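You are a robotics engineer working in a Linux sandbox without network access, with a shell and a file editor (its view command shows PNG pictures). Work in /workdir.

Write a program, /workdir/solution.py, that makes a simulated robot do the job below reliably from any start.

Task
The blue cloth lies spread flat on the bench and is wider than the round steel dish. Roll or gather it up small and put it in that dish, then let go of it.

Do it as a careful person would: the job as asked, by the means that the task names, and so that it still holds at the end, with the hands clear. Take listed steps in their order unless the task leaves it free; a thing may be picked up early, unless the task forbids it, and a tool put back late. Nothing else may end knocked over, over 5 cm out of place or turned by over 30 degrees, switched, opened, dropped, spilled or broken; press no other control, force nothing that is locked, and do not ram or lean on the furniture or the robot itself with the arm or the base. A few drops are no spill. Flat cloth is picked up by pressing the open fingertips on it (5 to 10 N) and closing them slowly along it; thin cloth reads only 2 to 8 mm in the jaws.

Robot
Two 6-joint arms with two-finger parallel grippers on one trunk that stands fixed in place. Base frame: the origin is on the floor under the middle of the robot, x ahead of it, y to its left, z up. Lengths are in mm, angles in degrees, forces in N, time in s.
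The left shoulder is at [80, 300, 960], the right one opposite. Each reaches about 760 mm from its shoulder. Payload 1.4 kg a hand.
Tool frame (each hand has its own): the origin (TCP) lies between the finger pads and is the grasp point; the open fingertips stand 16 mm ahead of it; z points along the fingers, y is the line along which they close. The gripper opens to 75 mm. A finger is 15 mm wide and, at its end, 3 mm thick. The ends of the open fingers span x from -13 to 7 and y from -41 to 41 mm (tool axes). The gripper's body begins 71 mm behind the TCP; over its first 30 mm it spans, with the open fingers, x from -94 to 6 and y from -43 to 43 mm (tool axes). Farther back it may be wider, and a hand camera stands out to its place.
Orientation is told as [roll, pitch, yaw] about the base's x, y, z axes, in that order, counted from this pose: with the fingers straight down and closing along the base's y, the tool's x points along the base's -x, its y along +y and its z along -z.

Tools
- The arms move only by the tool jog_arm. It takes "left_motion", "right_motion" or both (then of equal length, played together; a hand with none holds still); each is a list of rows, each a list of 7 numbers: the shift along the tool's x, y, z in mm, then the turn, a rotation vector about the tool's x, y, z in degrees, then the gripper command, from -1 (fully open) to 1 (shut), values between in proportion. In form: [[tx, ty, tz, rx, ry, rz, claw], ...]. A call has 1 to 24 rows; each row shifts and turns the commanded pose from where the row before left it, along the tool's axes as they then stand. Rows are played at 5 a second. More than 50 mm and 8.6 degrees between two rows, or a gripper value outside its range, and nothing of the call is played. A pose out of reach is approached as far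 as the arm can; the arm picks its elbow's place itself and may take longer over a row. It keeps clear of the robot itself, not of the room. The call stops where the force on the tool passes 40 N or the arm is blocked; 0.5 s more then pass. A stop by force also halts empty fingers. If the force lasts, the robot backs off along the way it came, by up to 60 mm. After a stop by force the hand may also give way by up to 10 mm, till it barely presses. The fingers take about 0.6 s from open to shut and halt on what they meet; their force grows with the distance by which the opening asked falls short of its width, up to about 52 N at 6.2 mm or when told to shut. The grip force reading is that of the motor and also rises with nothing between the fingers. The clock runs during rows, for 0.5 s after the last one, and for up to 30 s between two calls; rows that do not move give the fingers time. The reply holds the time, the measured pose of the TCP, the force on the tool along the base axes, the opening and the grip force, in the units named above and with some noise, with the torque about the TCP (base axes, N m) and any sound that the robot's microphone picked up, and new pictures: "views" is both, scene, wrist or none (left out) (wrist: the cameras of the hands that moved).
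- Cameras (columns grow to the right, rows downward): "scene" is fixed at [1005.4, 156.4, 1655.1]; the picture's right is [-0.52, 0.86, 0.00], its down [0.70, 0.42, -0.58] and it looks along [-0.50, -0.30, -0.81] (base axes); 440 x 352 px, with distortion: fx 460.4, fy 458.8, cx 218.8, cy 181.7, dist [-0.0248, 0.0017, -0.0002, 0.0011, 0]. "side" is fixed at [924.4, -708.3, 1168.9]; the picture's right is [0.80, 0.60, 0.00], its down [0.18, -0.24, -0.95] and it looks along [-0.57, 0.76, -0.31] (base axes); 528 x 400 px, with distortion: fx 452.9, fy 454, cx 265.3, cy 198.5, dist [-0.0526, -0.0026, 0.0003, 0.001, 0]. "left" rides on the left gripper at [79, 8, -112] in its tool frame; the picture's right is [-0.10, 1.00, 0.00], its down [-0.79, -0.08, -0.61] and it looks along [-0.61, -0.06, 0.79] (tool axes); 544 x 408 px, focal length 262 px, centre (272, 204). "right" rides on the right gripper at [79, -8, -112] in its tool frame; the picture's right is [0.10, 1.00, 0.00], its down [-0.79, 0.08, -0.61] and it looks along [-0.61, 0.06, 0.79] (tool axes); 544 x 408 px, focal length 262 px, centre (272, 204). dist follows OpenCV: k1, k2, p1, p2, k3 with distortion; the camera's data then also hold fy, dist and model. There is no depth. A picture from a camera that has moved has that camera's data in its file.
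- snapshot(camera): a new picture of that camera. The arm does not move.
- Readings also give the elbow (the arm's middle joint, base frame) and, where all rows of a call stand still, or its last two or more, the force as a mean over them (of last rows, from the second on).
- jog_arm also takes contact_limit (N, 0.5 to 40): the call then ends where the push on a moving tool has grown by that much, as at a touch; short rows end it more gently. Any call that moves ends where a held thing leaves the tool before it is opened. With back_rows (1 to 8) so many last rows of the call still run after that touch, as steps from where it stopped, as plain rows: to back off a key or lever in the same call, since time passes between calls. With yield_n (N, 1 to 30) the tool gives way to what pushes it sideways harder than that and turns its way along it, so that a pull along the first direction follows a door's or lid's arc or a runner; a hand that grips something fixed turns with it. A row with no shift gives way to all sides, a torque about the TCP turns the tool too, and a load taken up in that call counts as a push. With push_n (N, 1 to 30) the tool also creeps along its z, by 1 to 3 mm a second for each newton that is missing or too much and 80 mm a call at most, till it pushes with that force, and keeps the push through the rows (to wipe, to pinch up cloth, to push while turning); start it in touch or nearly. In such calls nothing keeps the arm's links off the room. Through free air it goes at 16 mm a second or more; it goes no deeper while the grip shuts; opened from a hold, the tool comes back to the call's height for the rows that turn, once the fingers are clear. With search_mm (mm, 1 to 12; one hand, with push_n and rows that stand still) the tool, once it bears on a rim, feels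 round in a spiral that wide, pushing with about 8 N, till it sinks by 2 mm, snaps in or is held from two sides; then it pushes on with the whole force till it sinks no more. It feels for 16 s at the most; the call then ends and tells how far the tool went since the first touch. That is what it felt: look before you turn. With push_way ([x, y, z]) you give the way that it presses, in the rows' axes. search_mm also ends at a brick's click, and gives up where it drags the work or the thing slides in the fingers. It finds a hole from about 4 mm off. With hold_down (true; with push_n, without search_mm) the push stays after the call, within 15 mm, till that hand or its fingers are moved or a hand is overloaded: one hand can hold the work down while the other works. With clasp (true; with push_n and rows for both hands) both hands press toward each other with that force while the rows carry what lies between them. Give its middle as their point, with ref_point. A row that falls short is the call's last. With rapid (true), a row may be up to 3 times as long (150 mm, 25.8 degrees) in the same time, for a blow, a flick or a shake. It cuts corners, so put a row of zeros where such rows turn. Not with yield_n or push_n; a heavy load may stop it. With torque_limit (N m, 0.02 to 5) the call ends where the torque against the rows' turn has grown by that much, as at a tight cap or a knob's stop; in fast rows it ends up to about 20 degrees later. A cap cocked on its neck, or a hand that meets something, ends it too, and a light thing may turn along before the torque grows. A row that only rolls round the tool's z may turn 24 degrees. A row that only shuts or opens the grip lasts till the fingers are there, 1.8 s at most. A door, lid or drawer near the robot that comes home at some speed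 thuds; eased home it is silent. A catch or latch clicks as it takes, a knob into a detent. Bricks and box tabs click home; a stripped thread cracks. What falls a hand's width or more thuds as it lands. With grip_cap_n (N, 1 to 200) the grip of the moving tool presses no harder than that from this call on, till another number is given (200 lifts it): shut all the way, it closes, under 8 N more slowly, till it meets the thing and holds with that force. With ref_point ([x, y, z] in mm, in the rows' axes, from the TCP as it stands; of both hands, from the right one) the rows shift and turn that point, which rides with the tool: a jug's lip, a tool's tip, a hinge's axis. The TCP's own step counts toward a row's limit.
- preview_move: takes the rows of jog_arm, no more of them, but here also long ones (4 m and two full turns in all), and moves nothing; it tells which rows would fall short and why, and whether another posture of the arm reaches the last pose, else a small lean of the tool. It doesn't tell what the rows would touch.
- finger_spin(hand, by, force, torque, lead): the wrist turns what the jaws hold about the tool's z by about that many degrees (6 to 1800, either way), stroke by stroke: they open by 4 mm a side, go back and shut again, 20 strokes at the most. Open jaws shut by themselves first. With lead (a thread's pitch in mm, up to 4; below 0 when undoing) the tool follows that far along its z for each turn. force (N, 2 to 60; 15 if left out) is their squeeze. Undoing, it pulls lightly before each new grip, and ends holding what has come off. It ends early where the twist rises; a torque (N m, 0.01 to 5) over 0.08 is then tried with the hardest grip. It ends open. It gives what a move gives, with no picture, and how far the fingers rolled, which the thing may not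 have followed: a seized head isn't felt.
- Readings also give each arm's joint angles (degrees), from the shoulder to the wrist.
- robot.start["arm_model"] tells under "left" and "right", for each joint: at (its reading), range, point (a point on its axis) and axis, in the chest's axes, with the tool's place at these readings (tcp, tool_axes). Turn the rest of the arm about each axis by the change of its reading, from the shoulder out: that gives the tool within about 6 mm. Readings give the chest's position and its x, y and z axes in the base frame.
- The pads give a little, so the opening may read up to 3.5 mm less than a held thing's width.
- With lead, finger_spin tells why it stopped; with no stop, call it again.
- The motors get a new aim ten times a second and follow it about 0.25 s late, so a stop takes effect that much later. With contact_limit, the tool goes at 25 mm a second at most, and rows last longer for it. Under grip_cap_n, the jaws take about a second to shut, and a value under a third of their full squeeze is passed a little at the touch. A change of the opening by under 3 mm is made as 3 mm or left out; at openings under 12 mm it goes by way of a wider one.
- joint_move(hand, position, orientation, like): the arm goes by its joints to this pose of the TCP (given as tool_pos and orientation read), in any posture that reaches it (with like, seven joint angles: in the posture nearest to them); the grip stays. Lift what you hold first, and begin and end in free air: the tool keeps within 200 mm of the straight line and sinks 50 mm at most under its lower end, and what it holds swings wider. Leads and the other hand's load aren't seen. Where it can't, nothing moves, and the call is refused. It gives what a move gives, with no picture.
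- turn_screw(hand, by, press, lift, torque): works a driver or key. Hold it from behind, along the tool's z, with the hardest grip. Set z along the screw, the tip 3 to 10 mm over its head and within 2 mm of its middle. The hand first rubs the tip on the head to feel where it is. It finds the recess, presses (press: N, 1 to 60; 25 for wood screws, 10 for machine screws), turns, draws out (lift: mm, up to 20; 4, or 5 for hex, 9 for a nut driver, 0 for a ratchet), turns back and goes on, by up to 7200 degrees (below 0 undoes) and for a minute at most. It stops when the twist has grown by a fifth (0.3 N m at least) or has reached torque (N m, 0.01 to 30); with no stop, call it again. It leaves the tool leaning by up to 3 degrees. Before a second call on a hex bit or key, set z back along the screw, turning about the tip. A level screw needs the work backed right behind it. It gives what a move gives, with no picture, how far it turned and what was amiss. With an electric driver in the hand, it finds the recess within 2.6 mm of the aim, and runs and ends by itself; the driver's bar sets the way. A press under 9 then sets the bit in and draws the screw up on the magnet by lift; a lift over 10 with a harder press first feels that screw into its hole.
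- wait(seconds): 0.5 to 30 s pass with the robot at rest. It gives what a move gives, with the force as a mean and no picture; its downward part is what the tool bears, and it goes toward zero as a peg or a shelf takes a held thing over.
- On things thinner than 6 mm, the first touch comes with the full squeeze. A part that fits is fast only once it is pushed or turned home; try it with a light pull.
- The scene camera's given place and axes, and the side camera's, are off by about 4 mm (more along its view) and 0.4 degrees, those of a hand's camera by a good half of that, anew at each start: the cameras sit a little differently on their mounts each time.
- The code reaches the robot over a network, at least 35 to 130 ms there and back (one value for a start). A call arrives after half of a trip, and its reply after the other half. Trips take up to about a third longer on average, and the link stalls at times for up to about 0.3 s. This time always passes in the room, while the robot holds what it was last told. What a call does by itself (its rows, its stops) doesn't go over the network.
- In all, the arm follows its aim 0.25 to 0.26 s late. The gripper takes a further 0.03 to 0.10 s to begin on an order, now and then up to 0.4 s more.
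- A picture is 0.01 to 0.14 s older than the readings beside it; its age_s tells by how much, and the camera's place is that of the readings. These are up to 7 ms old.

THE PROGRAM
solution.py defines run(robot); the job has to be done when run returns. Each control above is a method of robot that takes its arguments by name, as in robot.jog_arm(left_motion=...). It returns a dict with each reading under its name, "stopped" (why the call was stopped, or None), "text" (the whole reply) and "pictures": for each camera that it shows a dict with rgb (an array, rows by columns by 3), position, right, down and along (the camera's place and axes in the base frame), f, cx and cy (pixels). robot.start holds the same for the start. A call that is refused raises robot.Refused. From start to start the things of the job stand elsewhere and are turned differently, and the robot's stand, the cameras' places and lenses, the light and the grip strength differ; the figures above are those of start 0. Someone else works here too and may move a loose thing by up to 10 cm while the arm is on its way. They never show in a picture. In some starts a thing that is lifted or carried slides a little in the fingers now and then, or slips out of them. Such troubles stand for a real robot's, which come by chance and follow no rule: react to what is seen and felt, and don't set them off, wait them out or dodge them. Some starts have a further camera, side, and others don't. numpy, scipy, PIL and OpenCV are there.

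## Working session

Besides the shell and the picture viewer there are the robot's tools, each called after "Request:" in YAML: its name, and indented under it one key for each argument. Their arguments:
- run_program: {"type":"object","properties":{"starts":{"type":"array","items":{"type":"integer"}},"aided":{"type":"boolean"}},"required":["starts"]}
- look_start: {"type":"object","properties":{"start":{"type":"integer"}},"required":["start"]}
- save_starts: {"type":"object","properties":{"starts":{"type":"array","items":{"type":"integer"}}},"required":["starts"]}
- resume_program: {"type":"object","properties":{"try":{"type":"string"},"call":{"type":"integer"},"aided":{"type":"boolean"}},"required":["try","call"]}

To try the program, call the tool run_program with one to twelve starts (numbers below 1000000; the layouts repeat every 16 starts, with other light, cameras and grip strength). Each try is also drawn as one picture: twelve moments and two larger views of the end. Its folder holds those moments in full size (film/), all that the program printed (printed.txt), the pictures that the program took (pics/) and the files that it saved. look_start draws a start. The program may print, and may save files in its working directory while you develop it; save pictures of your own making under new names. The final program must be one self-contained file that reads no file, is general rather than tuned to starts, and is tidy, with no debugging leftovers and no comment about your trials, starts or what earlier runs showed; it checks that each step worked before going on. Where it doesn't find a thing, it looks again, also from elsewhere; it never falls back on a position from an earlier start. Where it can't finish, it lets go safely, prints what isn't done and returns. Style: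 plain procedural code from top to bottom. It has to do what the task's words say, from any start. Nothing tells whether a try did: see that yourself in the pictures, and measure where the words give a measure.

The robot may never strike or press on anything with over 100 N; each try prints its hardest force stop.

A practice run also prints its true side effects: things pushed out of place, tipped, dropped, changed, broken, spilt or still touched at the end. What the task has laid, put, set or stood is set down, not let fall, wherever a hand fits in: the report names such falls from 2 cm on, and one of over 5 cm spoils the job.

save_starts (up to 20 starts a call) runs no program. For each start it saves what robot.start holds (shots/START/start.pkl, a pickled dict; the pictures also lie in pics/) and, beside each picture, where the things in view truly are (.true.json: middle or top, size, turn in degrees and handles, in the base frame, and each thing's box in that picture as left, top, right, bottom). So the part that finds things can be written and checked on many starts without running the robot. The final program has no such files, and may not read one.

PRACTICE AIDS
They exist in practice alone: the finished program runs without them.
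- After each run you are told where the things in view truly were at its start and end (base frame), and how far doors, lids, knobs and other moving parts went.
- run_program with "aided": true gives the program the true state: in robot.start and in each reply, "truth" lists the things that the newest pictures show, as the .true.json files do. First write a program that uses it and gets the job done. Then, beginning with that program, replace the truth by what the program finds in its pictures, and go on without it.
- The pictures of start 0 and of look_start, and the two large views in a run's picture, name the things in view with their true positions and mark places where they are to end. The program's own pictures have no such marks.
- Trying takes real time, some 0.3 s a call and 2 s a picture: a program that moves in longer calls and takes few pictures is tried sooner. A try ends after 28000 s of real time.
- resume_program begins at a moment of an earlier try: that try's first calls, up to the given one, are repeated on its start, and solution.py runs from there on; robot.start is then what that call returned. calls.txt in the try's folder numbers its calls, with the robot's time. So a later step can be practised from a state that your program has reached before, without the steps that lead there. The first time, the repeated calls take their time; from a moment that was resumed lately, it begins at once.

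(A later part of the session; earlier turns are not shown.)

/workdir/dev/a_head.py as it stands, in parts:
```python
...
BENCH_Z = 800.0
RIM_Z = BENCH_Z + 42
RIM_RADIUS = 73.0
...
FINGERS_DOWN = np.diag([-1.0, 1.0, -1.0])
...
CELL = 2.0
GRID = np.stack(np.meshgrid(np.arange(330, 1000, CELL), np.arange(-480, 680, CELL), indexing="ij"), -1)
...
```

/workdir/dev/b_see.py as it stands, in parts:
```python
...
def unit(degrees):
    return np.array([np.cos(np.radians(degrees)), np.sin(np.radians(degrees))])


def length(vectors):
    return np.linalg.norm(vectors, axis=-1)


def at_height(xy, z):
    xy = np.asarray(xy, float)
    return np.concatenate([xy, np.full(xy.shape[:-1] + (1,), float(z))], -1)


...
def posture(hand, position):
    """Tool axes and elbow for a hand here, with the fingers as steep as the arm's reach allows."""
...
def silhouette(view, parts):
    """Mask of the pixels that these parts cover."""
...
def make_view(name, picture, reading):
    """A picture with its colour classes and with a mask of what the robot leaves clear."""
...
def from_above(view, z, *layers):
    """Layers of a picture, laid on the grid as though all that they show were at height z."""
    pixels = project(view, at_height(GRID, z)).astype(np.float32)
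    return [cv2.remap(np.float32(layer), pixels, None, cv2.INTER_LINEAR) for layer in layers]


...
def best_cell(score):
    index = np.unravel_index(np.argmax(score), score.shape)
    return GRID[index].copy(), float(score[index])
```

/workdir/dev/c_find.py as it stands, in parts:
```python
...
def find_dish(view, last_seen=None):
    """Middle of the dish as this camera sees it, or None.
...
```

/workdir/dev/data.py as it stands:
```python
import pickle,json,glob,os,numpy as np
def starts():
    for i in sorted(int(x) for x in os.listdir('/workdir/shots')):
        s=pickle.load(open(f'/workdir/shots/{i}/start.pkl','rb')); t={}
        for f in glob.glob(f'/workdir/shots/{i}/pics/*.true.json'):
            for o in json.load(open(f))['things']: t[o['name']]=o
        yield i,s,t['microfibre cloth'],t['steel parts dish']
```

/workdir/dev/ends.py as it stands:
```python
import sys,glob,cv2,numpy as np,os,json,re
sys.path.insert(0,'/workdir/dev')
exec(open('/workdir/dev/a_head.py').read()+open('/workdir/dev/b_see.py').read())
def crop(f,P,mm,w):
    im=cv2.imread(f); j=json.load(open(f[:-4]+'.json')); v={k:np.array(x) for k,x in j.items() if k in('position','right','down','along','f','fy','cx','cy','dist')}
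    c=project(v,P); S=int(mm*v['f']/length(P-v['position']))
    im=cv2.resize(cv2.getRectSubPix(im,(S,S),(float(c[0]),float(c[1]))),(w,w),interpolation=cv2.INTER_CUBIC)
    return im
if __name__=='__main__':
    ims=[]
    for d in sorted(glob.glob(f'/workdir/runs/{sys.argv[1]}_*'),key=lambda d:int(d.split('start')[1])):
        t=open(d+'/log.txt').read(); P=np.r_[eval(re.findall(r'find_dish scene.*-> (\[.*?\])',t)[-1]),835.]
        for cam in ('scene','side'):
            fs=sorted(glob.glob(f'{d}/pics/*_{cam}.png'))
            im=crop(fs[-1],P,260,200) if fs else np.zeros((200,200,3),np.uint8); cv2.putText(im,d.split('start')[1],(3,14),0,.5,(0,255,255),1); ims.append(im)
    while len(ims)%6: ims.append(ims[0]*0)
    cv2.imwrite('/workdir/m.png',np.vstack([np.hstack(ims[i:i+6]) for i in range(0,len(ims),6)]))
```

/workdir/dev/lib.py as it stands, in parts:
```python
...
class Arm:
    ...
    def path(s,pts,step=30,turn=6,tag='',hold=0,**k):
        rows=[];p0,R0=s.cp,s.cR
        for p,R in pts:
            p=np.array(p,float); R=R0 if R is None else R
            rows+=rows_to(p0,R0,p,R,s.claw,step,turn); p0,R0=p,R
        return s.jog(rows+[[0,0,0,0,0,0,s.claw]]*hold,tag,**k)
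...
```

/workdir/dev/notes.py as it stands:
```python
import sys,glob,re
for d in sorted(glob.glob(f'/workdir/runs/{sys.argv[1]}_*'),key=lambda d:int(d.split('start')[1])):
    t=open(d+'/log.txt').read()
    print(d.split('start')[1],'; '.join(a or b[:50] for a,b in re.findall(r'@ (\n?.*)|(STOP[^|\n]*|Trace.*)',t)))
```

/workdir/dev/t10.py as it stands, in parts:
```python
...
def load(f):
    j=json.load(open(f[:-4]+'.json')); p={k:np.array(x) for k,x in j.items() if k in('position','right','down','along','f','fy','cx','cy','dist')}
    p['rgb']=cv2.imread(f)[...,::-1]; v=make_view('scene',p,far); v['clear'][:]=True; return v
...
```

Request:
run_program:
  starts: [0,5,10,9,14,8,211,220,221,217,219,210]
  aided: true

```text
start 0: the program ran to its end; ended at 181 s after 78 calls; force stops 0; side effects: cloth on the floor; picture: runs/011_start0/film.png
truly, at the start (base frame, mm): microfibre cloth middle [641.0, 191.0, 803.0], its own corners [[526.0, 318.0, 803.0], [512.0, 85.0, 804.0], [748.0, 69.0, 803.0], [762.0, 303.0, 803.0]], 100% lying open; steel parts dish middle [656.0, -201.0, 821.0], turned 5.0 degrees
truly, at the end (base frame, mm): microfibre cloth middle [459.0, -295.0, 11.0], its own corners [[479.0, -204.0, 4.0], [338.0, -212.0, 4.0], [396.0, -356.0, 3.0], [576.0, -280.0, 5.0]], 56% lying open; steel parts dish middle [644.0, -196.0, 821.0], turned 25.0 degrees
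truly, parts that move: right bench drawer slides from 0 (shut) to 605 (open) mm: 0 at the start, 0 to 0 on the way, 0 at the end; tester switch slides from 0 (shut) to 22 (open) mm: 0 at the start, 0 to 0 on the way, 0 at the end
The cloth lies gathered in the dish.

start 5: the program ran to its end; ended at 180 s after 80 calls; force stops 0; side effects: cloth on the floor; picture: runs/011_start5/film.png
truly, at the start (base frame, mm): microfibre cloth middle [674.0, 231.0, 803.0], its own corners [[560.0, 358.0, 803.0], [545.0, 125.0, 804.0], [781.0, 108.0, 803.0], [796.0, 342.0, 803.0]], 100% lying open; steel parts dish middle [691.0, -75.0, 821.0], turned 8.0 degrees
truly, at the end (base frame, mm): microfibre cloth middle [397.0, -260.0, 9.0], its own corners [[537.0, -219.0, 8.0], [492.0, -351.0, 9.0], [260.0, -332.0, 4.0], [412.0, -299.0, 22.0]], 65% lying open; steel parts dish middle [691.0, -75.0, 821.0], turned 8.0 degrees
truly, parts that move: right bench drawer slides from 0 (shut) to 605 (open) mm: 0 at the start, 0 to 0 on the way, 0 at the end; tester switch slides from 0 (shut) to 22 (open) mm: 0 at the start, 0 to 0 on the way, 0 at the end
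The cloth lies gathered in the dish.

start 10: the program ran to its end; ended at 138 s after 64 calls; force stops 0; side effects: cloth on the floor; picture: runs/011_start10/film.png
truly, at the start (base frame, mm): microfibre cloth middle [660.0, 251.0, 803.0], its own corners [[543.0, 376.0, 803.0], [533.0, 142.0, 804.0], [770.0, 131.0, 803.0], [779.0, 365.0, 803.0]], 100% lying open; steel parts dish middle [669.0, -137.0, 821.0], turned 59.0 degrees
truly, at the end (base frame, mm): microfibre cloth middle [403.0, -303.0, 10.0], its own corners [[326.0, -225.0, 9.0], [302.0, -214.0, 14.0], [502.0, -260.0, 3.0], [527.0, -302.0, 19.0]], 46% lying open; steel parts dish middle [669.0, -137.0, 821.0], turned 59.0 degrees
truly, parts that move: tester switch slides from 0 (shut) to 22 (open) mm: 0 at the start, 0 to 0 on the way, 0 at the end; right bench drawer slides from 0 (shut) to 605 (open) mm: 0 at the start, 0 to 0 on the way, 0 at the end
The cloth lies gathered in the dish.

start 9: the program ran to its end; ended at 144 s after 59 calls; force stops 0; side effects: cloth on the floor; picture: runs/011_start9/film.png
truly, at the start (base frame, mm): microfibre cloth middle [674.0, 349.0, 803.0], its own corners [[544.0, 461.0, 803.0], [560.0, 228.0, 804.0], [796.0, 242.0, 803.0], [781.0, 475.0, 803.0]], 100% lying open; steel parts dish middle [718.0, 23.0, 821.0], turned -138.0 degrees
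truly, at the end (base frame, mm): microfibre cloth middle [367.0, 265.0, 7.0], its own corners [[257.0, 149.0, 4.0], [408.0, 214.0, 3.0], [464.0, 381.0, 3.0], [257.0, 360.0, 3.0]], 81% lying open; steel parts dish middle [718.0, 23.0, 821.0], turned -137.0 degrees
truly, parts that move: tester switch slides from 0 (shut) to 22 (open) mm: 0 at the start, 0 to 0 on the way, 0 at the end; right bench drawer slides from 0 (shut) to 605 (open) mm: 0 at the start, 0 to 0 on the way, 0 at the end
The cloth lies gathered in the dish.

start 14: the program ran to its end; ended at 127 s after 57 calls; force stops 0; side effects: cloth on the floor; picture: runs/011_start14/film.png
truly, at the start (base frame, mm): microfibre cloth middle [704.0, 223.0, 803.0], its own corners [[591.0, 352.0, 803.0], [574.0, 119.0, 804.0], [810.0, 99.0, 803.0], [827.0, 333.0, 803.0]], 100% lying open; steel parts dish middle [622.0, -75.0, 821.0], turned 24.0 degrees
truly, at the end (base frame, mm): microfibre cloth middle [318.0, 315.0, 8.0], its own corners [[446.0, 210.0, 18.0], [329.0, 392.0, 10.0], [175.0, 385.0, 3.0], [407.0, 396.0, 7.0]], 60% lying open; steel parts dish middle [630.0, -40.0, 821.0], turned 79.0 degrees
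truly, parts that move: right bench drawer slides from 0 (shut) to 605 (open) mm: 0 at the start, 0 to 0 on the way, 0 at the end; tester switch slides from 0 (shut) to 22 (open) mm: 0 at the start, 0 to 0 on the way, 0 at the end
The cloth lies gathered in the dish.

start 8: the program ran to its end; ended at 163 s after 73 calls; force stops 0; side effects: cloth on the floor; picture: runs/011_start8/film.png
truly, at the start (base frame, mm): microfibre cloth middle [603.0, 346.0, 803.0], its own corners [[471.0, 455.0, 803.0], [492.0, 222.0, 804.0], [728.0, 242.0, 803.0], [707.0, 475.0, 803.0]], 100% lying open; steel parts dish middle [621.0, 129.0, 821.0], turned -148.0 degrees
truly, at the end (base frame, mm): microfibre cloth middle [321.0, 84.0, 20.0], its own corners [[214.0, 51.0, 68.0], [231.0, 60.0, 21.0], [429.0, 63.0, 7.0], [381.0, 183.0, 5.0]], 36% lying open; steel parts dish middle [621.0, 129.0, 821.0], turned -148.0 degrees
truly, parts that move: tester switch slides from 0 (shut) to 22 (open) mm: 0 at the start, 0 to 0 on the way, 0 at the end; right bench drawer slides from 0 (shut) to 605 (open) mm: 0 at the start, 0 to 0 on the way, 0 at the end
The cloth lies gathered in the dish.

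start 211: the program ran to its end; ended at 135 s after 66 calls; force stops 0; side effects: cloth on the floor; picture: runs/011_start211/film.png
truly, at the start (base frame, mm): microfibre cloth middle [700.0, 252.0, 803.0], its own corners [[577.0, 371.0, 803.0], [579.0, 137.0, 804.0], [816.0, 138.0, 803.0], [813.0, 372.0, 803.0]], 100% lying open; steel parts dish middle [716.0, -122.0, 821.0], turned 7.0 degrees
truly, at the end (base frame, mm): microfibre cloth middle [376.0, -253.0, 7.0], its own corners [[296.0, -124.0, 7.0], [231.0, -304.0, 6.0], [411.0, -306.0, 7.0], [406.0, -251.0, 3.0]], 78% lying open; steel parts dish middle [753.0, -191.0, 821.0], turned 7.0 degrees
truly, parts that move: tester switch slides from 0 (shut) to 22 (open) mm: 0 at the start, 0 to 0 on the way, 0 at the end; right bench drawer slides from 0 (shut) to 605 (open) mm: 0 at the start, 0 to 0 on the way, 0 at the end
The cloth lies gathered in the dish.

start 220: the program ran to its end; ended at 292 s after 120 calls; force stops 0; side effects: cloth on the floor; picture: runs/011_start220/film.png
truly, at the start (base frame, mm): microfibre cloth middle [696.0, 229.0, 803.0], its own corners [[580.0, 355.0, 803.0], [569.0, 121.0, 804.0], [805.0, 108.0, 803.0], [816.0, 342.0, 803.0]], 100% lying open; steel parts dish middle [683.0, -90.0, 821.0], turned 6.0 degrees
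truly, at the end (base frame, mm): microfibre cloth middle [366.0, -302.0, 628.0], its own corners [[279.0, -316.0, 690.0], [375.0, -290.0, 500.0], [356.0, -181.0, 649.0], [298.0, -296.0, 687.0]], 31% lying open; steel parts dish middle [683.0, -90.0, 821.0], turned 6.0 degrees
truly, parts that move: tester switch slides from 0 (shut) to 22 (open) mm: 0 at the start, 0 to 0 on the way, 0 at the end; right bench drawer slides from 0 (shut) to 605 (open) mm: 0 at the start, 0 to 0 on the way, 0 at the end
The cloth lies gathered in the dish.

start 221: the program ran to its end; ended at 165 s after 76 calls; force stops 0; side effects: cloth on the floor; picture: runs/011_start221/film.png
truly, at the start (base frame, mm): microfibre cloth middle [597.0, 261.0, 803.0], its own corners [[468.0, 373.0, 803.0], [483.0, 140.0, 804.0], [719.0, 153.0, 803.0], [704.0, 386.0, 803.0]], 100% lying open; steel parts dish middle [612.0, -142.0, 821.0], turned -74.0 degrees
truly, at the end (base frame, mm): microfibre cloth middle [404.0, -230.0, 9.0], its own corners [[253.0, -295.0, 7.0], [455.0, -357.0, 6.0], [550.0, -188.0, 3.0], [353.0, -155.0, 6.0]], 68% lying open; steel parts dish middle [612.0, -142.0, 821.0], turned -74.0 degrees
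truly, parts that move: tester switch slides from 0 (shut) to 22 (open) mm: 0 at the start, 0 to 0 on the way, 0 at the end; right bench drawer slides from 0 (shut) to 605 (open) mm: 0 at the start, 0 to 0 on the way, 0 at the end
The cloth lies gathered in the dish.

start 217: the program ran to its end; ended at 115 s after 51 calls; force stops 0; side effects: cloth on the floor; picture: runs/011_start217/film.png
truly, at the start (base frame, mm): microfibre cloth middle [674.0, 349.0, 803.0], its own corners [[544.0, 461.0, 803.0], [560.0, 228.0, 804.0], [796.0, 242.0, 803.0], [781.0, 475.0, 803.0]], 100% lying open; steel parts dish middle [718.0, 23.0, 821.0], turned -138.0 degrees
truly, at the end (base frame, mm): microfibre cloth middle [365.0, 269.0, 17.0], its own corners [[303.0, 183.0, 11.0], [287.0, 191.0, 4.0], [452.0, 284.0, 8.0], [298.0, 291.0, 3.0]], 37% lying open; steel parts dish middle [717.0, 25.0, 821.0], turned -135.0 degrees
truly, parts that move: right bench drawer slides from 0 (shut) to 605 (open) mm: 0 at the start, 0 to 0 on the way, 0 at the end; tester switch slides from 0 (shut) to 22 (open) mm: 0 at the start, 0 to 0 on the way, 0 at the end
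The cloth lies gathered in the dish.

start 219: the program ran to its end; ended at 316 s after 123 calls; force stops 0; side effects: none; picture: runs/011_start219/film.png
truly, at the start (base frame, mm): microfibre cloth middle [704.0, 217.0, 803.0], its own corners [[588.0, 343.0, 803.0], [576.0, 110.0, 804.0], [812.0, 95.0, 803.0], [824.0, 329.0, 803.0]], 100% lying open; steel parts dish middle [679.0, -25.0, 821.0], turned -164.0 degrees
truly, at the end (base frame, mm): microfibre cloth middle [680.0, -20.0, 834.0], its own corners [[663.0, -54.0, 817.0], [670.0, -35.0, 822.0], [641.0, -58.0, 817.0], [736.0, -89.0, 852.0]], 24% lying open; steel parts dish middle [679.0, -25.0, 821.0], turned -164.0 degrees
truly, parts that move: tester switch slides from 0 (shut) to 22 (open) mm: 0 at the start, 0 to 0 on the way, 0 at the end; right bench drawer slides from 0 (shut) to 605 (open) mm: 0 at the start, 0 to 0 on the way, 0 at the end
The cloth lies gathered in the dish.

start 210: the program ran to its end; ended at 211 s after 83 calls; force stops 0; side effects: cloth on the floor; picture: runs/011_start210/film.png
truly, at the start (base frame, mm): microfibre cloth middle [639.0, 238.0, 803.0], its own corners [[520.0, 361.0, 803.0], [515.0, 127.0, 804.0], [752.0, 120.0, 803.0], [756.0, 354.0, 803.0]], 100% lying open; steel parts dish middle [636.0, -20.0, 821.0], turned -17.0 degrees
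truly, at the end (base frame, mm): microfibre cloth middle [372.0, 308.0, 13.0], its own corners [[245.0, 206.0, 10.0], [330.0, 343.0, 3.0], [487.0, 403.0, 4.0], [355.0, 408.0, 5.0]], 49% lying open; steel parts dish middle [635.0, -18.0, 821.0], turned -13.0 degrees
truly, parts that move: right bench drawer slides from 0 (shut) to 605 (open) mm: 0 at the start, 0 to 0 on the way, 0 at the end; tester switch slides from 0 (shut) to 22 (open) mm: 0 at the start, 0 to 0 on the way, 0 at the end
The cloth lies gathered in the dish.
```

```bash
cd /workdir; python3 dev/notes.py 011 | cut -c1-330 | grep -v '^  FREE far 0'; for s in 10 9 217 14; do echo == $s; grep -B5 -m1 '^@ $' runs/011_start$s/log.txt | sed -E 's/ open .*//' | cut -c1-200; done
```

```text
0 V1; low f90<178 R95/47 t94 c8 d0; held f80<163 R93/76 t80 c13 d13; held f74<86 R95/74 t79 c12 d13; 
  FREE f111<-81 R104/66 t76 c13 d13; T f82<81 R90/58 t78 c22 d13; T f75<-163 R76/58 t70 c3 d13; 
  FREE f116<-156 R106/48 t79 c16 d13; T f80<-55 R75/49 t88 c20 d13; 
  FREE f0<0 R355/128 t164 c283 d13; 
  FREE f0<0 R317/-794 t-767 c209 d13
5 V1; low f90<-147 R85/45 t112 c5 d0; held f103<-130 R113/45 t75 c15 d0; held f80<51 R77/56 t78 c21 d0; held f74<-140 R75/59 t71 c9 d0; 
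  FREE f82<-160 R79/57 t74 c7 d0; T f77<53 R85/67 t82 c19 d0; 
  FREE f104<-24 R99/39 t71 c16 d0; T f84<92 R80/59 t73 c16 d0; T f80<-147 R72/50 t66 c7 d0; 
  FREE f0<0 R501/-796 t-767 c347 d0; 
  FREE f0<0 R501/-796 t-767 c347 d0
8 V1; low f83<-17 R89/58 t109 c11 d0; held f108<108 R97/23 t80 c6 d0; held f92<86 R97/45 t79 c25 d0; held f88<82 R101/42 t77 c27 d0; held f87<79 R104/42 t77 c27 d0; 
  FREE f110<-84 R105/39 t84 c25 d0; T f111<103 R92/27 t77 c23 d0; T f100<87 R93/13 t73 c13 d0; T f100<87 R95/19 t74 c13 d0; T f100<87 R97/22 t74 c12 d0; 
  FREE f0<0 R402/82 t153 c334 d0; 
  FREE f0<0 R414/-732 t-732 c303 d0; 
  FREE f0<0 R414/-732 t-732 c303 d0
9 V1; low f82<-30 R111/15 t108 c7 d0; held f70<7 R76/60 t72 c18 d0; 
  FREE f82<-33 R75/63 t83 c14 d0; T f82<9 R77/61 t73 c10 d0; T f81<9 R73/72 t72 c12 d0; 
  FREE f0<0 R528/99 t167 c453 d0; 
  FREE f0<0 R571/-797 t-773 c426 d0; 
  FREE f0<0 R571/-797 t-773 c426 d0
10 V1; low f95<-149 R97/52 t116 c7 d0; held f71<-45 R76/53 t73 c12 d0; 
  FREE f74<10 R77/52 t74 c11 d0; 
  FREE f0<0 R419/73 t179 c346 d0; 
  FREE f0<0 R429/-794 t-773 c313 d0; 
  FREE f0<0 R429/-794 t-773 c313 d0
14 V1; low f102<122 R86/52 t94 c17 d0; held f98<-162 R110/55 t69 c24 d24; held f90<40 R69/47 t61 c11 d24; held f87<27 R71/54 t64 c19 d24; held f86<22 R72/56 t67 c26 d24; 
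  FREE f76<-170 R72/55 t70 c21 d24; 
  FREE f71<-1 R79/69 t87 c21 d24; 
  FREE f0<0 R624/-797 t-767 c474 d32; 
  FREE f0<0 R622/-797 t-767 c472 d35
210 V2; low f75<113 R73/48 t112 c2 d0; held f71<-7 R68/41 t72 c1 d2; 
  FREE f80<126 R67/46 t99 c3 d2; 
  FREE f104<176 R114/41 t76 c17 d2; T f100<-24 R86/37 t67 c16 d2; T f102<-23 R109/3 t86 c11 d2; T f124<153 R139/5 t64 c50 d2; T f87<167 R96/6 t80 c8 d2; 
  FREE f0<0 R461/78 t167 c424 d2; 
  FREE f0<0 R509/-795 t-760 c418 d2
211 V2; low f83<172 R83/51 t112 c10 d0; held f83<114 R79/63 t81 c6 d0; held f75<7 R66/43 t82 c4 d0; 
  FREE f78<-138 R72/65 t84 c3 d0; 
  FREE f0<0 R457/125 t169 c394 d0; 
  FREE f0<0 R534/-794 t-771 c382 d78; 
  FREE f0<0 R534/-794 t-771 c382 d78
217 V2; low f90<37 R87/56 t108 c4 d0; held f73<-151 R67/39 t67 c1 d2; 
  FREE f76<42 R71/53 t72 c1 d2; 
  FREE f0<0 R510/131 t187 c451 d2; 
  FREE f0<0 R499/-792 t-748 c428 d2; 
  FREE f0<0 R499/-792 t-748 c428 d2
219 V2; low f96<119 R92/53 t130 c1 d0; held f71<24 R75/64 t80 c14 d0; 
  FREE f70<24 R72/58 t79 c13 d0; 
  FREE f135<-59 R129/3 t88 c31 d0; T f102<150 R78/61 t83 c15 d0; T f72<22 R76/55 t93 c6 d0; 
  FREE f99<155 R96/51 t84 c28 d0; T f101<158 R95/43 t79 c23 d0; T f85<156 R91/21 t81 c9 d0; T f86<150 R92/43 t80 c13 d0; T f84<-56 R83/48 t81 c16 d0; 
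  FREE f118<-34 R118/30 t89 c37 d0; T f85<-46 R88/44 t66 c4 d0; T f82<-48 R85/51 t67 c3 d0; T f80<-47 R85/52 t68 c5 d0
220 V2; low f93<-139 R94/48 t117 c6 d0; held f73<-53 R68/53 t68 c8 d0; 
  FREE f77<-37 R75/53 t71 c3 d0; 
  FREE f95<-53 R108/17 t86 c17 d0; T f92<-42 R100/25 t78 c1 d0; T f97<-41 R97/42 t72 c7 d0; T f97<-46 R91/54 t72 c8 d0; T f87<-59 R81/59 t72 c12 d0; 
  FREE f108<84 R102/50 t88 c26 d0; T f106<93 R98/27 t87 c5 d0; T f89<-139 R78/61 t70 c14 d0; T f78<-162 R75/52 t79 c10 d0; 
  FREE f0<0 R453/100 t120 c380 d0
221 V2; low f104<-174 R100/72 t131 c8 d0; held f84<-149 R85/62 t90 c4 d0; held f90<78 R93/51 t88 c13 d0; held f74<12 R87/66 t88 c10 d0; 
  FREE f81<-163 R90/64 t82 c9 d0; 
  FREE f110<-173 R93/41 t76 c16 d0; T f80<96 R65/40 t75 c19 d0; 
  FREE f0<0 R359/100 t165 c283 d0; 
  FREE f0<0 R390/-793 t-772 c225 d0
== 10
  r t61 n3 aim [664, -140, 838] at [668, -141, 851] tilt 40 F [-5, -2, 2] gap 4.3/57  | c [681, -138, 836] rel [12, -1] top 871
  r t62 n1 aim [664, -140, 838] at [669, -142, 852] tilt 40 F [2, 1, 2] gap 24.2/0  | c [682, -138, 836] rel [13, -1] top 871
  r t64 n7 aim [664, -140, 940] at [664, -141, 929] tilt 44 F [-7, -2, -3] gap 24.2/0  | c [680, -138, 838] rel [11, -1] top 874
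  r t67 n11 aim [360, -300, 960] at [363, -300, 959] tilt 20 F [5, 2, 2] gap 24.2/0  | c [680, -138, 838] rel [11, -1] top 874
* find_dish scene [672, -138] -> [670, -138]
@ 
== 9
  l t39 n3 aim [705, 18, 838] at [712, 12, 854] tilt 64 F [-7, 2, 2] gap 6.8/27  | c [726, 6, 833] rel [8, -17] top 873
  l t40 n1 aim [705, 18, 838] at [712, 12, 854] tilt 64 F [-2, 0, 1] gap 23.5/0  | c [725, 7, 833] rel [7, -16] top 875
  l t42 n7 aim [705, 18, 940] at [704, 16, 925] tilt 64 F [13, -6, -1] gap 23.8/0  | c [721, 9, 838] rel [3, -14] top 883
  l t45 n14 aim [360, 300, 960] at [365, 302, 962] tilt 20 F [6, -1, 2] gap 23.8/0  | c [721, 9, 838] rel [3, -14] top 883
* find_dish scene [720, 12] -> [710, 14]
@ 
== 217
  l t34 n3 aim [709, 31, 838] at [712, 28, 856] tilt 62 F [-3, 1, 3] gap 6.2/41  | c [718, 25, 834] rel [0, 0] top 865
  l t36 n1 aim [709, 31, 838] at [713, 27, 859] tilt 62 F [4, -2, 0] gap 24.2/0  | c [719, 26, 835] rel [1, 1] top 869
  l t38 n7 aim [709, 31, 940] at [707, 30, 924] tilt 63 F [6, -2, -3] gap 24.2/0  | c [718, 26, 837] rel [0, 1] top 872
  l t41 n14 aim [360, 300, 960] at [365, 300, 962] tilt 20 F [3, -1, 0] gap 24.2/0  | c [718, 26, 837] rel [0, 1] top 872
* find_dish scene [716, 30] -> [710, 26]
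@ 
== 14
  l t43 n2 aim [604, -81, 838] at [612, -83, 864] tilt 52 F [-5, 2, 4] gap 6.1/51  | c [616, -74, 833] rel [-11, -23] top 865
  l t45 n1 aim [615, -83, 869] at [615, -83, 869] tilt 53 F [-1, 0, 0] gap 24.1/0 OOR | c [617, -75, 835] rel [-10, -24] top 867
  l t46 n5 aim [615, -83, 940] at [606, -80, 901] tilt 57 F [6, -4, -1] gap 24.1/0  | c [617, -71, 837] rel [-10, -20] top 871
  l t50 n15 aim [360, 300, 960] at [352, 304, 926] tilt 19 F [6, -1, 2] gap 24.1/0  | c [617, -70, 836] rel [-10, -19] top 870
* find_dish scene [612, -70] -> [624, -50]
@ 
```

View /workdir/runs/011_start217/film.png

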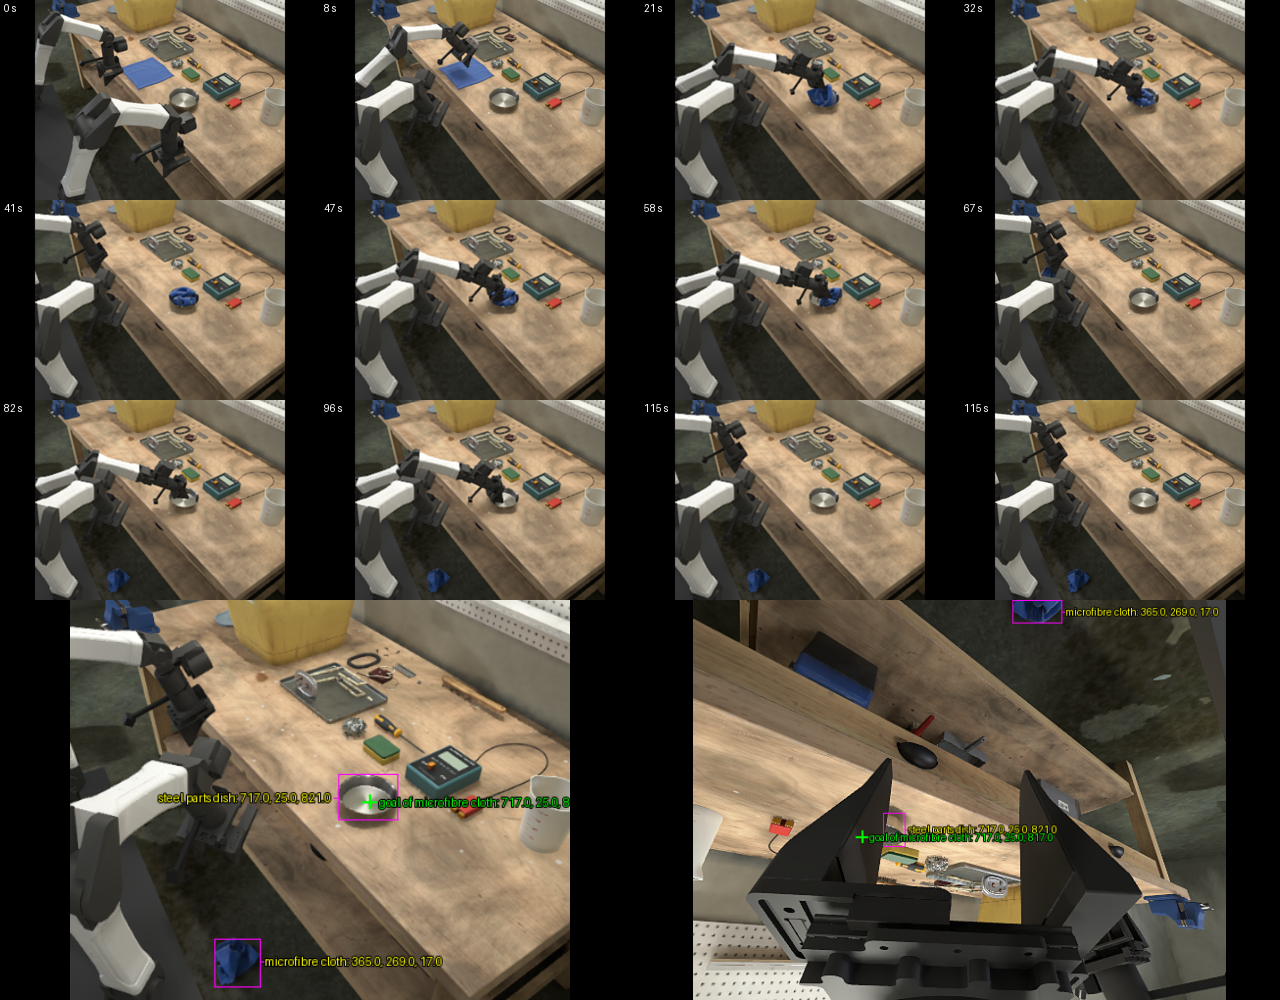

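```bash
cd /workdir; python3 - <<'EOF'
import glob,re
R=[]
for f in sorted(glob.glob('/workdir/runs/011*/log.txt')):
    L=[l for l in open(f) if ' aim ' in l and '| c' in l]
    P=[re.search(r'n(\d+) aim.* at \[.*?, .*?, (.*?)\].*gap (\S+)/(\d+).*\| c \[(.*?), (.*?), (.*?)\].*top (\d+)',l) for l in L]
    for a,b,c in zip(P,P[1:],P[2:]):
        if b[1]=='1' and int(a[7])>800: R.append((float(a[3]),float(b[3]),int(c[7])-int(a[7]),int(c[8])-int(a[8])))
print(sorted(R))
EOF
grep -h -o 'gap 0.[0-9]/[0-9]*\|gap 1.[0-9]/[0-9]*\|gap -[0-9.]*/[0-9]*' runs/011*/log.txt | sort | uniq -c; grep -c OOR runs/011*/log.txt | tr '\n' ' '; sed -E 's/ F \[[^]]*\]//; s/\| c [^]]*\]//; s/ open .* dish/ dish/' runs/011_start8/log.txt | grep -v find_ | sed -n '2,44p' | cut -c1-150; grep -h STOP runs/01*/log.txt | cut -c1-200
```

```text
[(0.0, 24.0, 1, 1), (0.0, 24.0, 1, 2), (0.0, 24.0, 2, 2), (2.4, 24.4, 2, 0), (3.6, 23.6, 0, 1), (4.0, 24.0, 1, 2), (4.0, 24.0, 2, 0), (4.0, 54.8, -2, -6), (4.2, 24.2, 0, 1), (4.2, 24.2, 2, 5), (4.3, 24.2, 2, 3), (4.4, 24.4, -7, -28), (4.5, 23.4, 3, -2), (4.6, 23.7, 2, 0), (4.8, 23.6, 0, 0), (4.8, 23.8, -1, -6), (4.8, 23.8, 0, 5), (5.0, 23.8, 2, 1), (5.2, 24.0, 1, 1), (5.9, 54.5, -5, -4), (6.1, 24.1, 4, 6), (6.2, 24.0, 4, 11), (6.2, 24.2, 3, 7), (6.4, 23.6, 0, 9), (6.4, 24.4, 2, 0), (6.7, 23.5, 2, 9), (6.8, 23.5, 5, 10), (6.8, 23.6, 1, -1), (7.0, 23.9, 3, 4), (7.0, 24.0, 1, 3), (7.0, 54.8, -1, 3), (7.2, 24.1, 3, 0), (7.2, 24.2, 3, 7), (7.3, 55.3, -1, -2), (7.4, 24.4, -4, -8), (7.4, 24.4, 1, -2), (7.4, 55.3, 0, 5), (7.6, 23.5, 8, 33), (7.6, 23.6, 0, -8), (7.6, 23.6, 4, 16), (7.6, 24.4, -1, -7), (7.8, 54.9, -4, -10), (8.0, 23.8, 26, 45), (8.4, 24.4, 1, 1), (8.5, 24.4, 3, 16), (8.6, 23.6, 4, 5), (8.6, 23.8, 12, 23), (8.8, 23.4, 5, 2), (9.6, 21.6, 38, 64), (9.9,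 24.0, 33, 57), (10.2, 24.5, 35, 61), (11.0, 25.0, 52, 63), (11.6, 25.8, 46, 57), (12.1, 26.0, 40, 60), (12.2, 26.2, 48, 62), (12.2, 26.5, 31, 55), (12.7, 26.8, 38, 47), (13.0, 27.0, 49, 57), (14.7, 29.0, 36, 41), (16.6, 30.6, -3, -5)]
      4 gap 0.0/0
      3 gap 0.0/34
      1 gap 0.0/37
     11 gap 0.0/38
      3 gap 0.0/39
      5 gap 0.0/40
      5 gap 0.0/41
      8 gap 0.0/42
      5 gap 0.0/43
      6 gap 0.0/44
runs/011_start0/log.txt:0 runs/011_start10/log.txt:0 runs/011_start14/log.txt:2 runs/011_start210/log.txt:0 runs/011_start211/log.txt:0 runs/011_start217/log.txt:0 runs/011_start219/log.txt:0 runs/011_start220/log.txt:0 runs/011_start221/log.txt:0 runs/011_start5/log.txt:0 runs/011_start8/log.txt:0 runs/011_start9/log.txt:0   l t2 n8 aim [290, 107, 960] at [289, 108, 964] tilt 20 gap 75.0/0   rel [-18, 217] top 805 dish [621, 129, 821]
  r t4 n5 aim [360, -300, 960] at [364, -299, 958] tilt 20 gap 75.0/0   rel [-18, 217] top 805 dish [621, 129, 821]
* choose_pinch cloth(True,[612, 336],48964) [628, 120] -> (left,[612, 336])
  l t8 n14 aim [597, 335, 870] at [597, 335, 876] tilt 21 gap 75.0/0   rel [-18, 217] top 805 dish [621, 129, 821]
* cloth_moved scene scene -> False
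  l t10 n8 aim [597, 335, 778] at [609, 337, 817] tilt 23 gap 74.8/0   rel [-7, 220] top 805 dish [621, 129, 821]
  l t13 n9 aim [597, 335, 778] at [620, 338, 818] tilt 26 gap 6.4/31   rel [3, 218] top 839 dish [621, 129, 821]
  l t16 n12 aim [597, 335, 1060] at [597, 336, 1050] tilt 40 gap 6.2/30   rel [-15, 208] top 1061 dish [621, 129, 821]
* holds_cloth  left -> True
* pick_up  left [612, 336] cloth(True,[612, 336],48964) -> True
  l t20 n16 aim [620, 122, 900] at [620, 124, 903] tilt 34 gap 6.2/29   rel [10, -5] top 909 dish [621, 129, 821]
@ low f83<-17 R89/58 t109 c11 d0
  l t33 n53 aim [620, 122, 858] at [622, 122, 864] tilt 31 gap 6.2/30   rel [2, -6] top 880 dish [621, 129, 821]
@ held f108<108 R97/23 t80 c6 d0
  l t36 n9 aim [631, 89, 855] at [634, 91, 865] tilt 37 gap 6.2/30   rel [11, -23] top 879 dish [621, 129, 821]
@ held f92<86 R97/45 t79 c25 d0
  l t38 n7 aim [628, 81, 855] at [629, 84, 862] tilt 36 gap 6.2/29   rel [9, -26] top 877 dish [621, 129, 821]
@ held f88<82 R101/42 t77 c27 d0
  l t40 n6 aim [624, 81, 855] at [626, 84, 864] tilt 35 gap 6.2/30   rel [7, -27] top 877 dish [621, 129, 821]
@ held f87<79 R104/42 t77 c27 d0
  l t41 n2 aim [624, 81, 838] at [628, 83, 854] tilt 35 gap 6.2/29   rel [8, -26] top 873 dish [621, 129, 821]
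  l t42 n1 aim [624, 81, 838] at [628, 86, 853] tilt 35 gap 24.0/0   rel [9, -24] top 873 dish [621, 129, 821]
  l t44 n7 aim [624, 81, 940] at [624, 83, 930] tilt 39 gap 24.2/0   rel [7, -24] top 884 dish [621, 129, 821]
  l t47 n11 aim [290, 107, 960] at [293, 104, 959] tilt 20 gap 24.2/0   rel [7, -24] top 884 dish [621, 129, 821]
@ 
  FREE f110<-84 R105/39 t84 c25 d0
  l t50 n11 aim [621, 74, 900] at [619, 72, 906] tilt 38 gap 16.1/0   rel [7, -24] top 884 dish [621, 129, 821]
  l t55 n23 aim [615, 136, 920] at [615, 134, 913] tilt 33 gap 16.1/0   rel [4, 23] top 877 dish [621, 129, 821]
  l t58 n11 aim [290, 107, 960] at [293, 105, 960] tilt 20 gap 16.1/0   rel [4, 23] top 877 dish [621, 129, 821]
@ T f111<103 R92/27 t77 c23 d0
  l t61 n11 aim [601, 176, 900] at [599, 175, 901] tilt 27 gap 16.1/0   rel [4, 23] top 877 dish [621, 129, 821]
  l t66 n23 aim [616, 114, 920] at [615, 116, 908] tilt 34 gap 16.1/0   rel [12, -6] top 873 dish [621, 129, 821]
  l t69 n11 aim [290, 107, 960] at [293, 106, 959] tilt 20 gap 16.1/0   rel [12, -6] top 873 dish [621, 129, 821]
@ T f100<87 R93/13 t73 c13 d0
  l t72 n11 aim [614, 178, 900] at [615, 176, 908] tilt 30 gap 16.1/0   rel [12, -6] top 873 dish [621, 129, 821]
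  l t77 n22 aim [612, 125, 920] at [612, 128, 907] tilt 32 gap 16.1/0   rel [11, -8] top 874 dish [621, 129, 821]
  l t80 n11 aim [290, 107, 960] at [293, 106, 960] tilt 20 gap 16.1/0   rel [11, -8] top 874 dish [621, 129, 821]
@ T f100<87 R95/19 t74 c13 d0
  l t83 n11 aim [614, 178, 900] at [613, 179, 904] tilt 30 gap 16.1/0   rel [11, -8] top 874 dish [621, 129, 821]
  l t89 n22 aim [612, 125, 920] at [612, 127, 912] tilt 33 gap 16.1/0   rel [10, -8] top 874 dish [621, 129, 821]
  l t91 n11 aim [290, 107, 960] at [291, 106, 958] tilt 20 gap 16.1/0   rel [10, -8] top 874 dish [621, 129, 821]
@ T f100<87 R97/22 t74 c12 d0
  l t94 n10 aim [616, 126, 930] at [617, 126, 934] tilt 36 gap 55.0/0   rel [10, -8] top 874 dish [621, 129, 821]
```

```bash
cd /workdir; python3 - <<'EOF'
import sys,glob,re; sys.path.insert(0,'dev')
from ends import *
rows=[]
for s,a in ((8,2),(0,4),(5,4),(14,2),(221,4)):
    d=f'/workdir/runs/011_start{s}'; t=open(d+'/log.txt').read(); P=np.r_[eval(re.findall(r'find_dish scene.*-> (\[.*?\])',t)[0]),850.]
    fs=sorted(glob.glob(d+'/pics/*_scene.png'))[a+1:a+9]
    rows.append(np.hstack([crop(f,P,260,165) for f in fs]))
cv2.imwrite('m.png',np.vstack(rows))
EOF
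```

```text
(no output)
```

View /workdir/m.png

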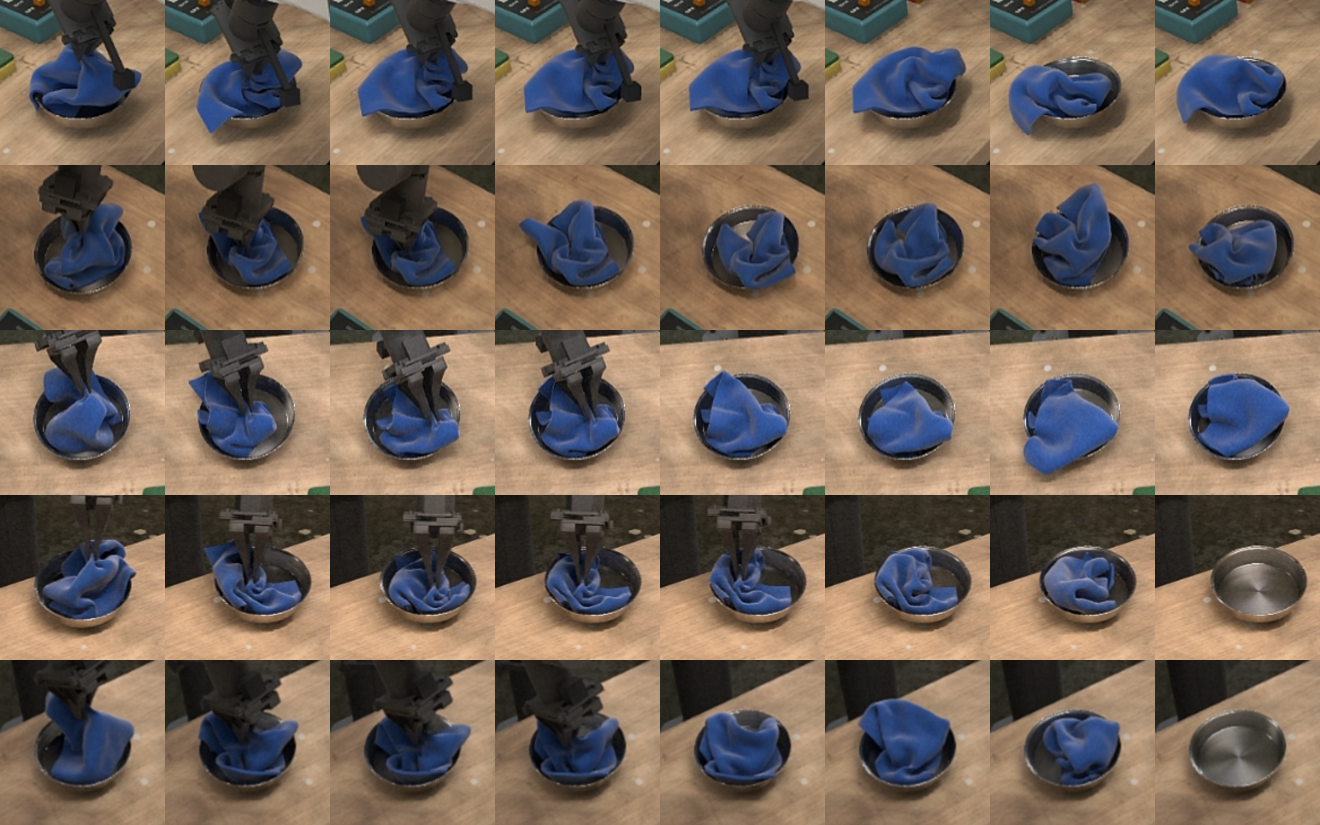

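```bash
cd /workdir; python3 - <<'EOF'
import re
for f in ('runs/010_start208/log.txt','runs/011_start211/log.txt'):
    L=[l for l in open(f) if ' aim ' in l]; p=None
    for i,l in enumerate(L):
        m=re.search(r'dish (\[.*?\])',l)
        if m:
            d=eval(m[1])
            if p and abs(d[0]-p[0])+abs(d[1]-p[1])>40: print(f,i,'\n',L[i-1][:90],'\n',l[:90],p,d)
            p=d
EOF
mkdir -p dev/bank; cp -r runs/010_* runs/011_* dev/bank/; head -12 runs/011_start14/calls.txt | cut -c1-150; ls runs/011_start14/pics | head -20 | tr '\n' ' '; cd dev; cat > t11.py <<'EOF'
from data import *
exec(''.join(open(f).read() for f in ('a_head.py','b_see.py','c_find.py')))
E=[]
for i,s,c,d in starts():
    V=[make_view(n,s['pictures'][n],s) for n in ('scene','side')]; D=np.array(d['centre'][:2]); P=[find_dish(v) for v in V]
    if P[0] is None: continue
    A=np.zeros((2,2));b=np.zeros(2)
    for v,p in zip(V,P):
        if p is None: continue
        r=at_height(p,842)-v['position']; n=length(r); r/=n; W=(np.eye(2)-np.outer(r[:2],r[:2]))/(16+(0.007*n)**2); A+=W; b+=W@p
    r=at_height(D,842)-V[0]['position']
    cl,=from_above(V[0],842,np.ones(V[0]['rgb'].shape[:2]))
    E.append((length(P[0]-D),length(np.linalg.solve(A,b)-D),np.degrees(np.arcsin(-r[2]/length(r))),length(GRID[cl<.5]-D).min()))
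print(np.percentile(E,[0,10,50,90,100],axis=0).round(1))
EOF
python3 t11.py
```

```text
runs/010_start208/log.txt 4 
   r t8 n2 aim [623, -205, 920] at [622, -207, 927] tilt 32 F [2, 1, 2] gap 74.9/0  | c [64 
   r t10 n10 aim [360, -300, 960] at [363, -300, 960] tilt 20 F [3, 1, 0] gap 74.9/0  | c [ [656, -201, 821] [661, -257, 821]
runs/010_start208/log.txt 20 
   r t56 n9 aim [647, -259, 900] at [648, -255, 905] tilt 35 F [-13, -1, -2] gap 10.2/49  | 
   r t74 n77 aim [648, -259, 840] at [663, -257, 865] tilt 35 F [10, 1, 5] gap 10.2/48  | c [661, -257, 821] [641, -284, 821]
runs/011_start211/log.txt 34 
   r t98 n8 aim [698, -122, 1020] at [700, -123, 1007] tilt 60 F [-8, -2, -4] gap 0.0/34  | 
   r t105 n30 aim [682, -107, 850] at [684, -105, 855] tilt 46 F [-11, -3, 0] gap 0.0/34  | [716, -122, 821] [753, -191, 821]
1 1.9 s jog_arm
2 4.6 s jog_arm
3 4.7 s snapshot
4 5.0 s snapshot
5 8.7 s jog_arm
6 8.9 s snapshot
7 11.2 s jog_arm
8 13.6 s jog_arm
9 16.7 s jog_arm
10 16.8 s snapshot
11 21.5 s jog_arm
12 21.6 s snapshot
000_left.json 000_left.png 000_right.json 000_right.png 000_scene.json 000_scene.png 000_side.json 000_side.png 003_scene.json 003_scene.png 004_side.json 004_side.png 006_scene.json 006_scene.png 011_left.json 011_left.png 013_scene.json 013_scene.png 019_scene.json 019_scene.png [[1.000e+00 5.000e-01 3.550e+01 1.429e+02]
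 [2.100e+00 1.800e+00 3.930e+01 1.612e+02]
 [5.400e+00 4.100e+00 4.990e+01 1.993e+02]
 [1.160e+01 9.300e+00 5.840e+01 4.404e+02]
 [1.530e+01 1.310e+01 6.280e+01 5.323e+02]]
```

```bash
cd /workdir/dev; cat > bankdata.py <<'EOF'
import glob,re,json,os
exec(''.join(open('/workdir/dev/'+f).read() for f in ('a_head.py','b_see.py','c_find.py')))
def frames(d,cam='scene'):
    calls=[l.split() for l in open(d+'/calls.txt')]; jogs=[int(c[0]) for c in calls if c[3]=='jog_arm']
    ev=[];k=0
    for l in open(d+'/log.txt'):
        m=re.match(r'  (.) t\d+ n(\d+) aim (\[.*?\]) at (\[.*?\]).* gap (\S+)/',l)
        if m:
            k+=(int(m[2])+23)//24
            ev.append((jogs[min(k,len(jogs))-1],{'l':'left','r':'right'}[m[1]],np.array(eval(m[3]),float),np.array(eval(m[4]),float),float(m[5]),l))
    for f in sorted(glob.glob(f'{d}/pics/*_{cam}.png'))[1:]:
        n=int(os.path.basename(f)[:3]); r={}; line=''
        for c,h,aim,at,gap,l in ev:
            if c<n:
                A,e=posture(h,aim); r.update({h+'_tool_pos':at,h+'_orientation':Rotation.from_matrix(A@FINGERS_DOWN).as_euler('xyz',degrees=True),h+'_elbow':e,h+'_finger_gap':gap})
                if 'dish' in l: line=l
        j=json.load(open(f[:-4]+'.json')); p={k:np.array(x) for k,x in j.items() if k in('position','right','down','along','f','fy','cx','cy','dist')}
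        p['rgb']=cv2.imread(f)[...,::-1]
        yield n,make_view(cam,p,r),r,line
EOF
cat >> c_find.py <<'EOF'


def edges_from_above(view):
    """Brightness edges at rim height, away from the cloth and the robot, and where they count."""
    light, clear = from_above(view, RIM_Z, view["light"], view["clear"] & ~view["blue"])
    clear = cv2.erode(np.float32(clear > 0.99), np.ones((5, 5)))
    edges = np.dstack(np.gradient(cv2.GaussianBlur(light, (0, 0), 1.0)))
    return edges * (clear / (length(edges) + 0.04))[..., None], clear


def dish_pattern(view, dish):
    """The edges of the empty dish, by which it is known again when it is partly covered."""
    half = 70
    row, column = np.int32((dish - GRID[0, 0]) / CELL)
    circle = dish + (RIM_RADIUS + 3) * unit(np.arange(0, 360, 10)).T
    outline = np.vstack([at_height(circle, RIM_Z), at_height(dish + 0.85 * (circle - dish), BENCH_Z)])
    body, = from_above(view, RIM_Z, silhouette(view, [outline]))
    edges, clear = edges_from_above(view)
    body *= clear * (length(GRID - dish) > 0.6 * RIM_RADIUS)
    pattern = np.pad(np.dstack([edges * body[..., None], body]), ((half, half), (half, half), (0, 0)))
    return pattern[row:row + 2 * half + 1, column:column + 2 * half + 1]


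def match_dish(view, pattern):
    edges, clear = edges_from_above(view)

    def slide(layer, kernel):
        return cv2.filter2D(layer, -1, kernel, borderType=cv2.BORDER_CONSTANT)

    agreement = slide(edges[..., 0], pattern[..., 0]) + slide(edges[..., 1], pattern[..., 1])
    energy = slide(length(edges)**2, pattern[..., 2]) + slide(clear, length(pattern[..., :2])**2)
    full = 2 * np.sum(pattern[..., :2]**2)
    return 2 * agreement / (energy + 0.1 * full), slide(clear, length(pattern[..., :2])**2) * 2 / full
EOF
cat > t12.py <<'EOF'
from bankdata import *
R=[]
for d in sorted(glob.glob('bank/*')):
    P=None
    for n,v,r,l in frames(d):
        T=np.array(eval(re.search(r'dish (\[.*?\])',l)[1])[:2])
        if P is None: D=find_dish(v); T0=T; P=dish_pattern(v,D); continue
        s,seen=match_dish(v,P); E=D+T-T0; near=length(GRID-E)<9
        p,a=best_cell(np.where(near,s,-1)); q,b=best_cell(np.where(~near&(length(GRID-E)<130),s,-1))
        R.append((int(d.split('start')[1]),int(d[5:8]),n,length(T-T0),length(p-E),a,b,seen[near].mean(),length(q-E)))
R=np.array(R); np.set_printoptions(precision=2,suppress=True,linewidth=200)
print(len(R)); print(np.percentile(R[:,3:],[0,5,50,95,100],axis=0)); print(R[np.argsort(R[:,5]-R[:,6])[:14]]); M=R[R[:,3]>8]; print(len(M),np.percentile(M[:,3:],[0,5,50,95,100],axis=0))
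EOF
python3 t12.py
```

```text
236
[[  0.     0.     0.1    0.24   0.11   9.  ]
 [  0.     0.     0.43   0.33   0.2    9.06]
 [  0.     0.     0.69   0.45   0.52  10.  ]
 [ 35.9    5.     0.91   0.58   1.    16.34]
 [ 84.34   8.94   0.91   0.91   1.   105.85]]
[[211.    11.    56.    78.29   8.6    0.18   0.91   1.    78.29]
 [208.    10.    39.    84.34   7.07   0.1    0.47   0.54  37.44]
 [  0.    11.    31.    13.     8.54   0.37   0.44   0.33  17.  ]
 [224.    10.    28.     0.     0.     0.27   0.31   0.68 105.85]
 [236.    10.    47.     0.     0.     0.2    0.24   0.91  92.13]
 [ 14.    11.    45.    32.98   8.94   0.65   0.67   0.5   10.77]
 [219.    11.    20.     0.     0.     0.57   0.59   0.36  10.  ]
 [219.    11.    97.     0.     0.     0.54   0.54   0.31  10.2 ]
 [229.    10.    39.     1.     7.     0.43   0.42   0.26   9.  ]
 [211.    10.    46.     5.83   8.6    0.53   0.52   0.16  10.3 ]
 [229.    10.    29.     0.     6.32   0.37   0.35   0.37  10.2 ]
 [229.    10.    56.     1.     5.39   0.38   0.36   0.62   9.22]
 [219.    11.    27.     0.     0.     0.62   0.6    0.45  10.2 ]
 [208.    10.    47.    73.76   6.32   0.44   0.42   0.42  10.77]]
29 [[13.    1.    0.1   0.33  0.33  9.  ]
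 [13.    1.    0.26  0.35  0.39  9.  ]
 [24.52  1.41  0.62  0.45  0.55  9.43]
 [78.29  8.58  0.85  0.64  1.   29.27]
 [84.34  8.94  0.86  0.91  1.   78.29]]
```

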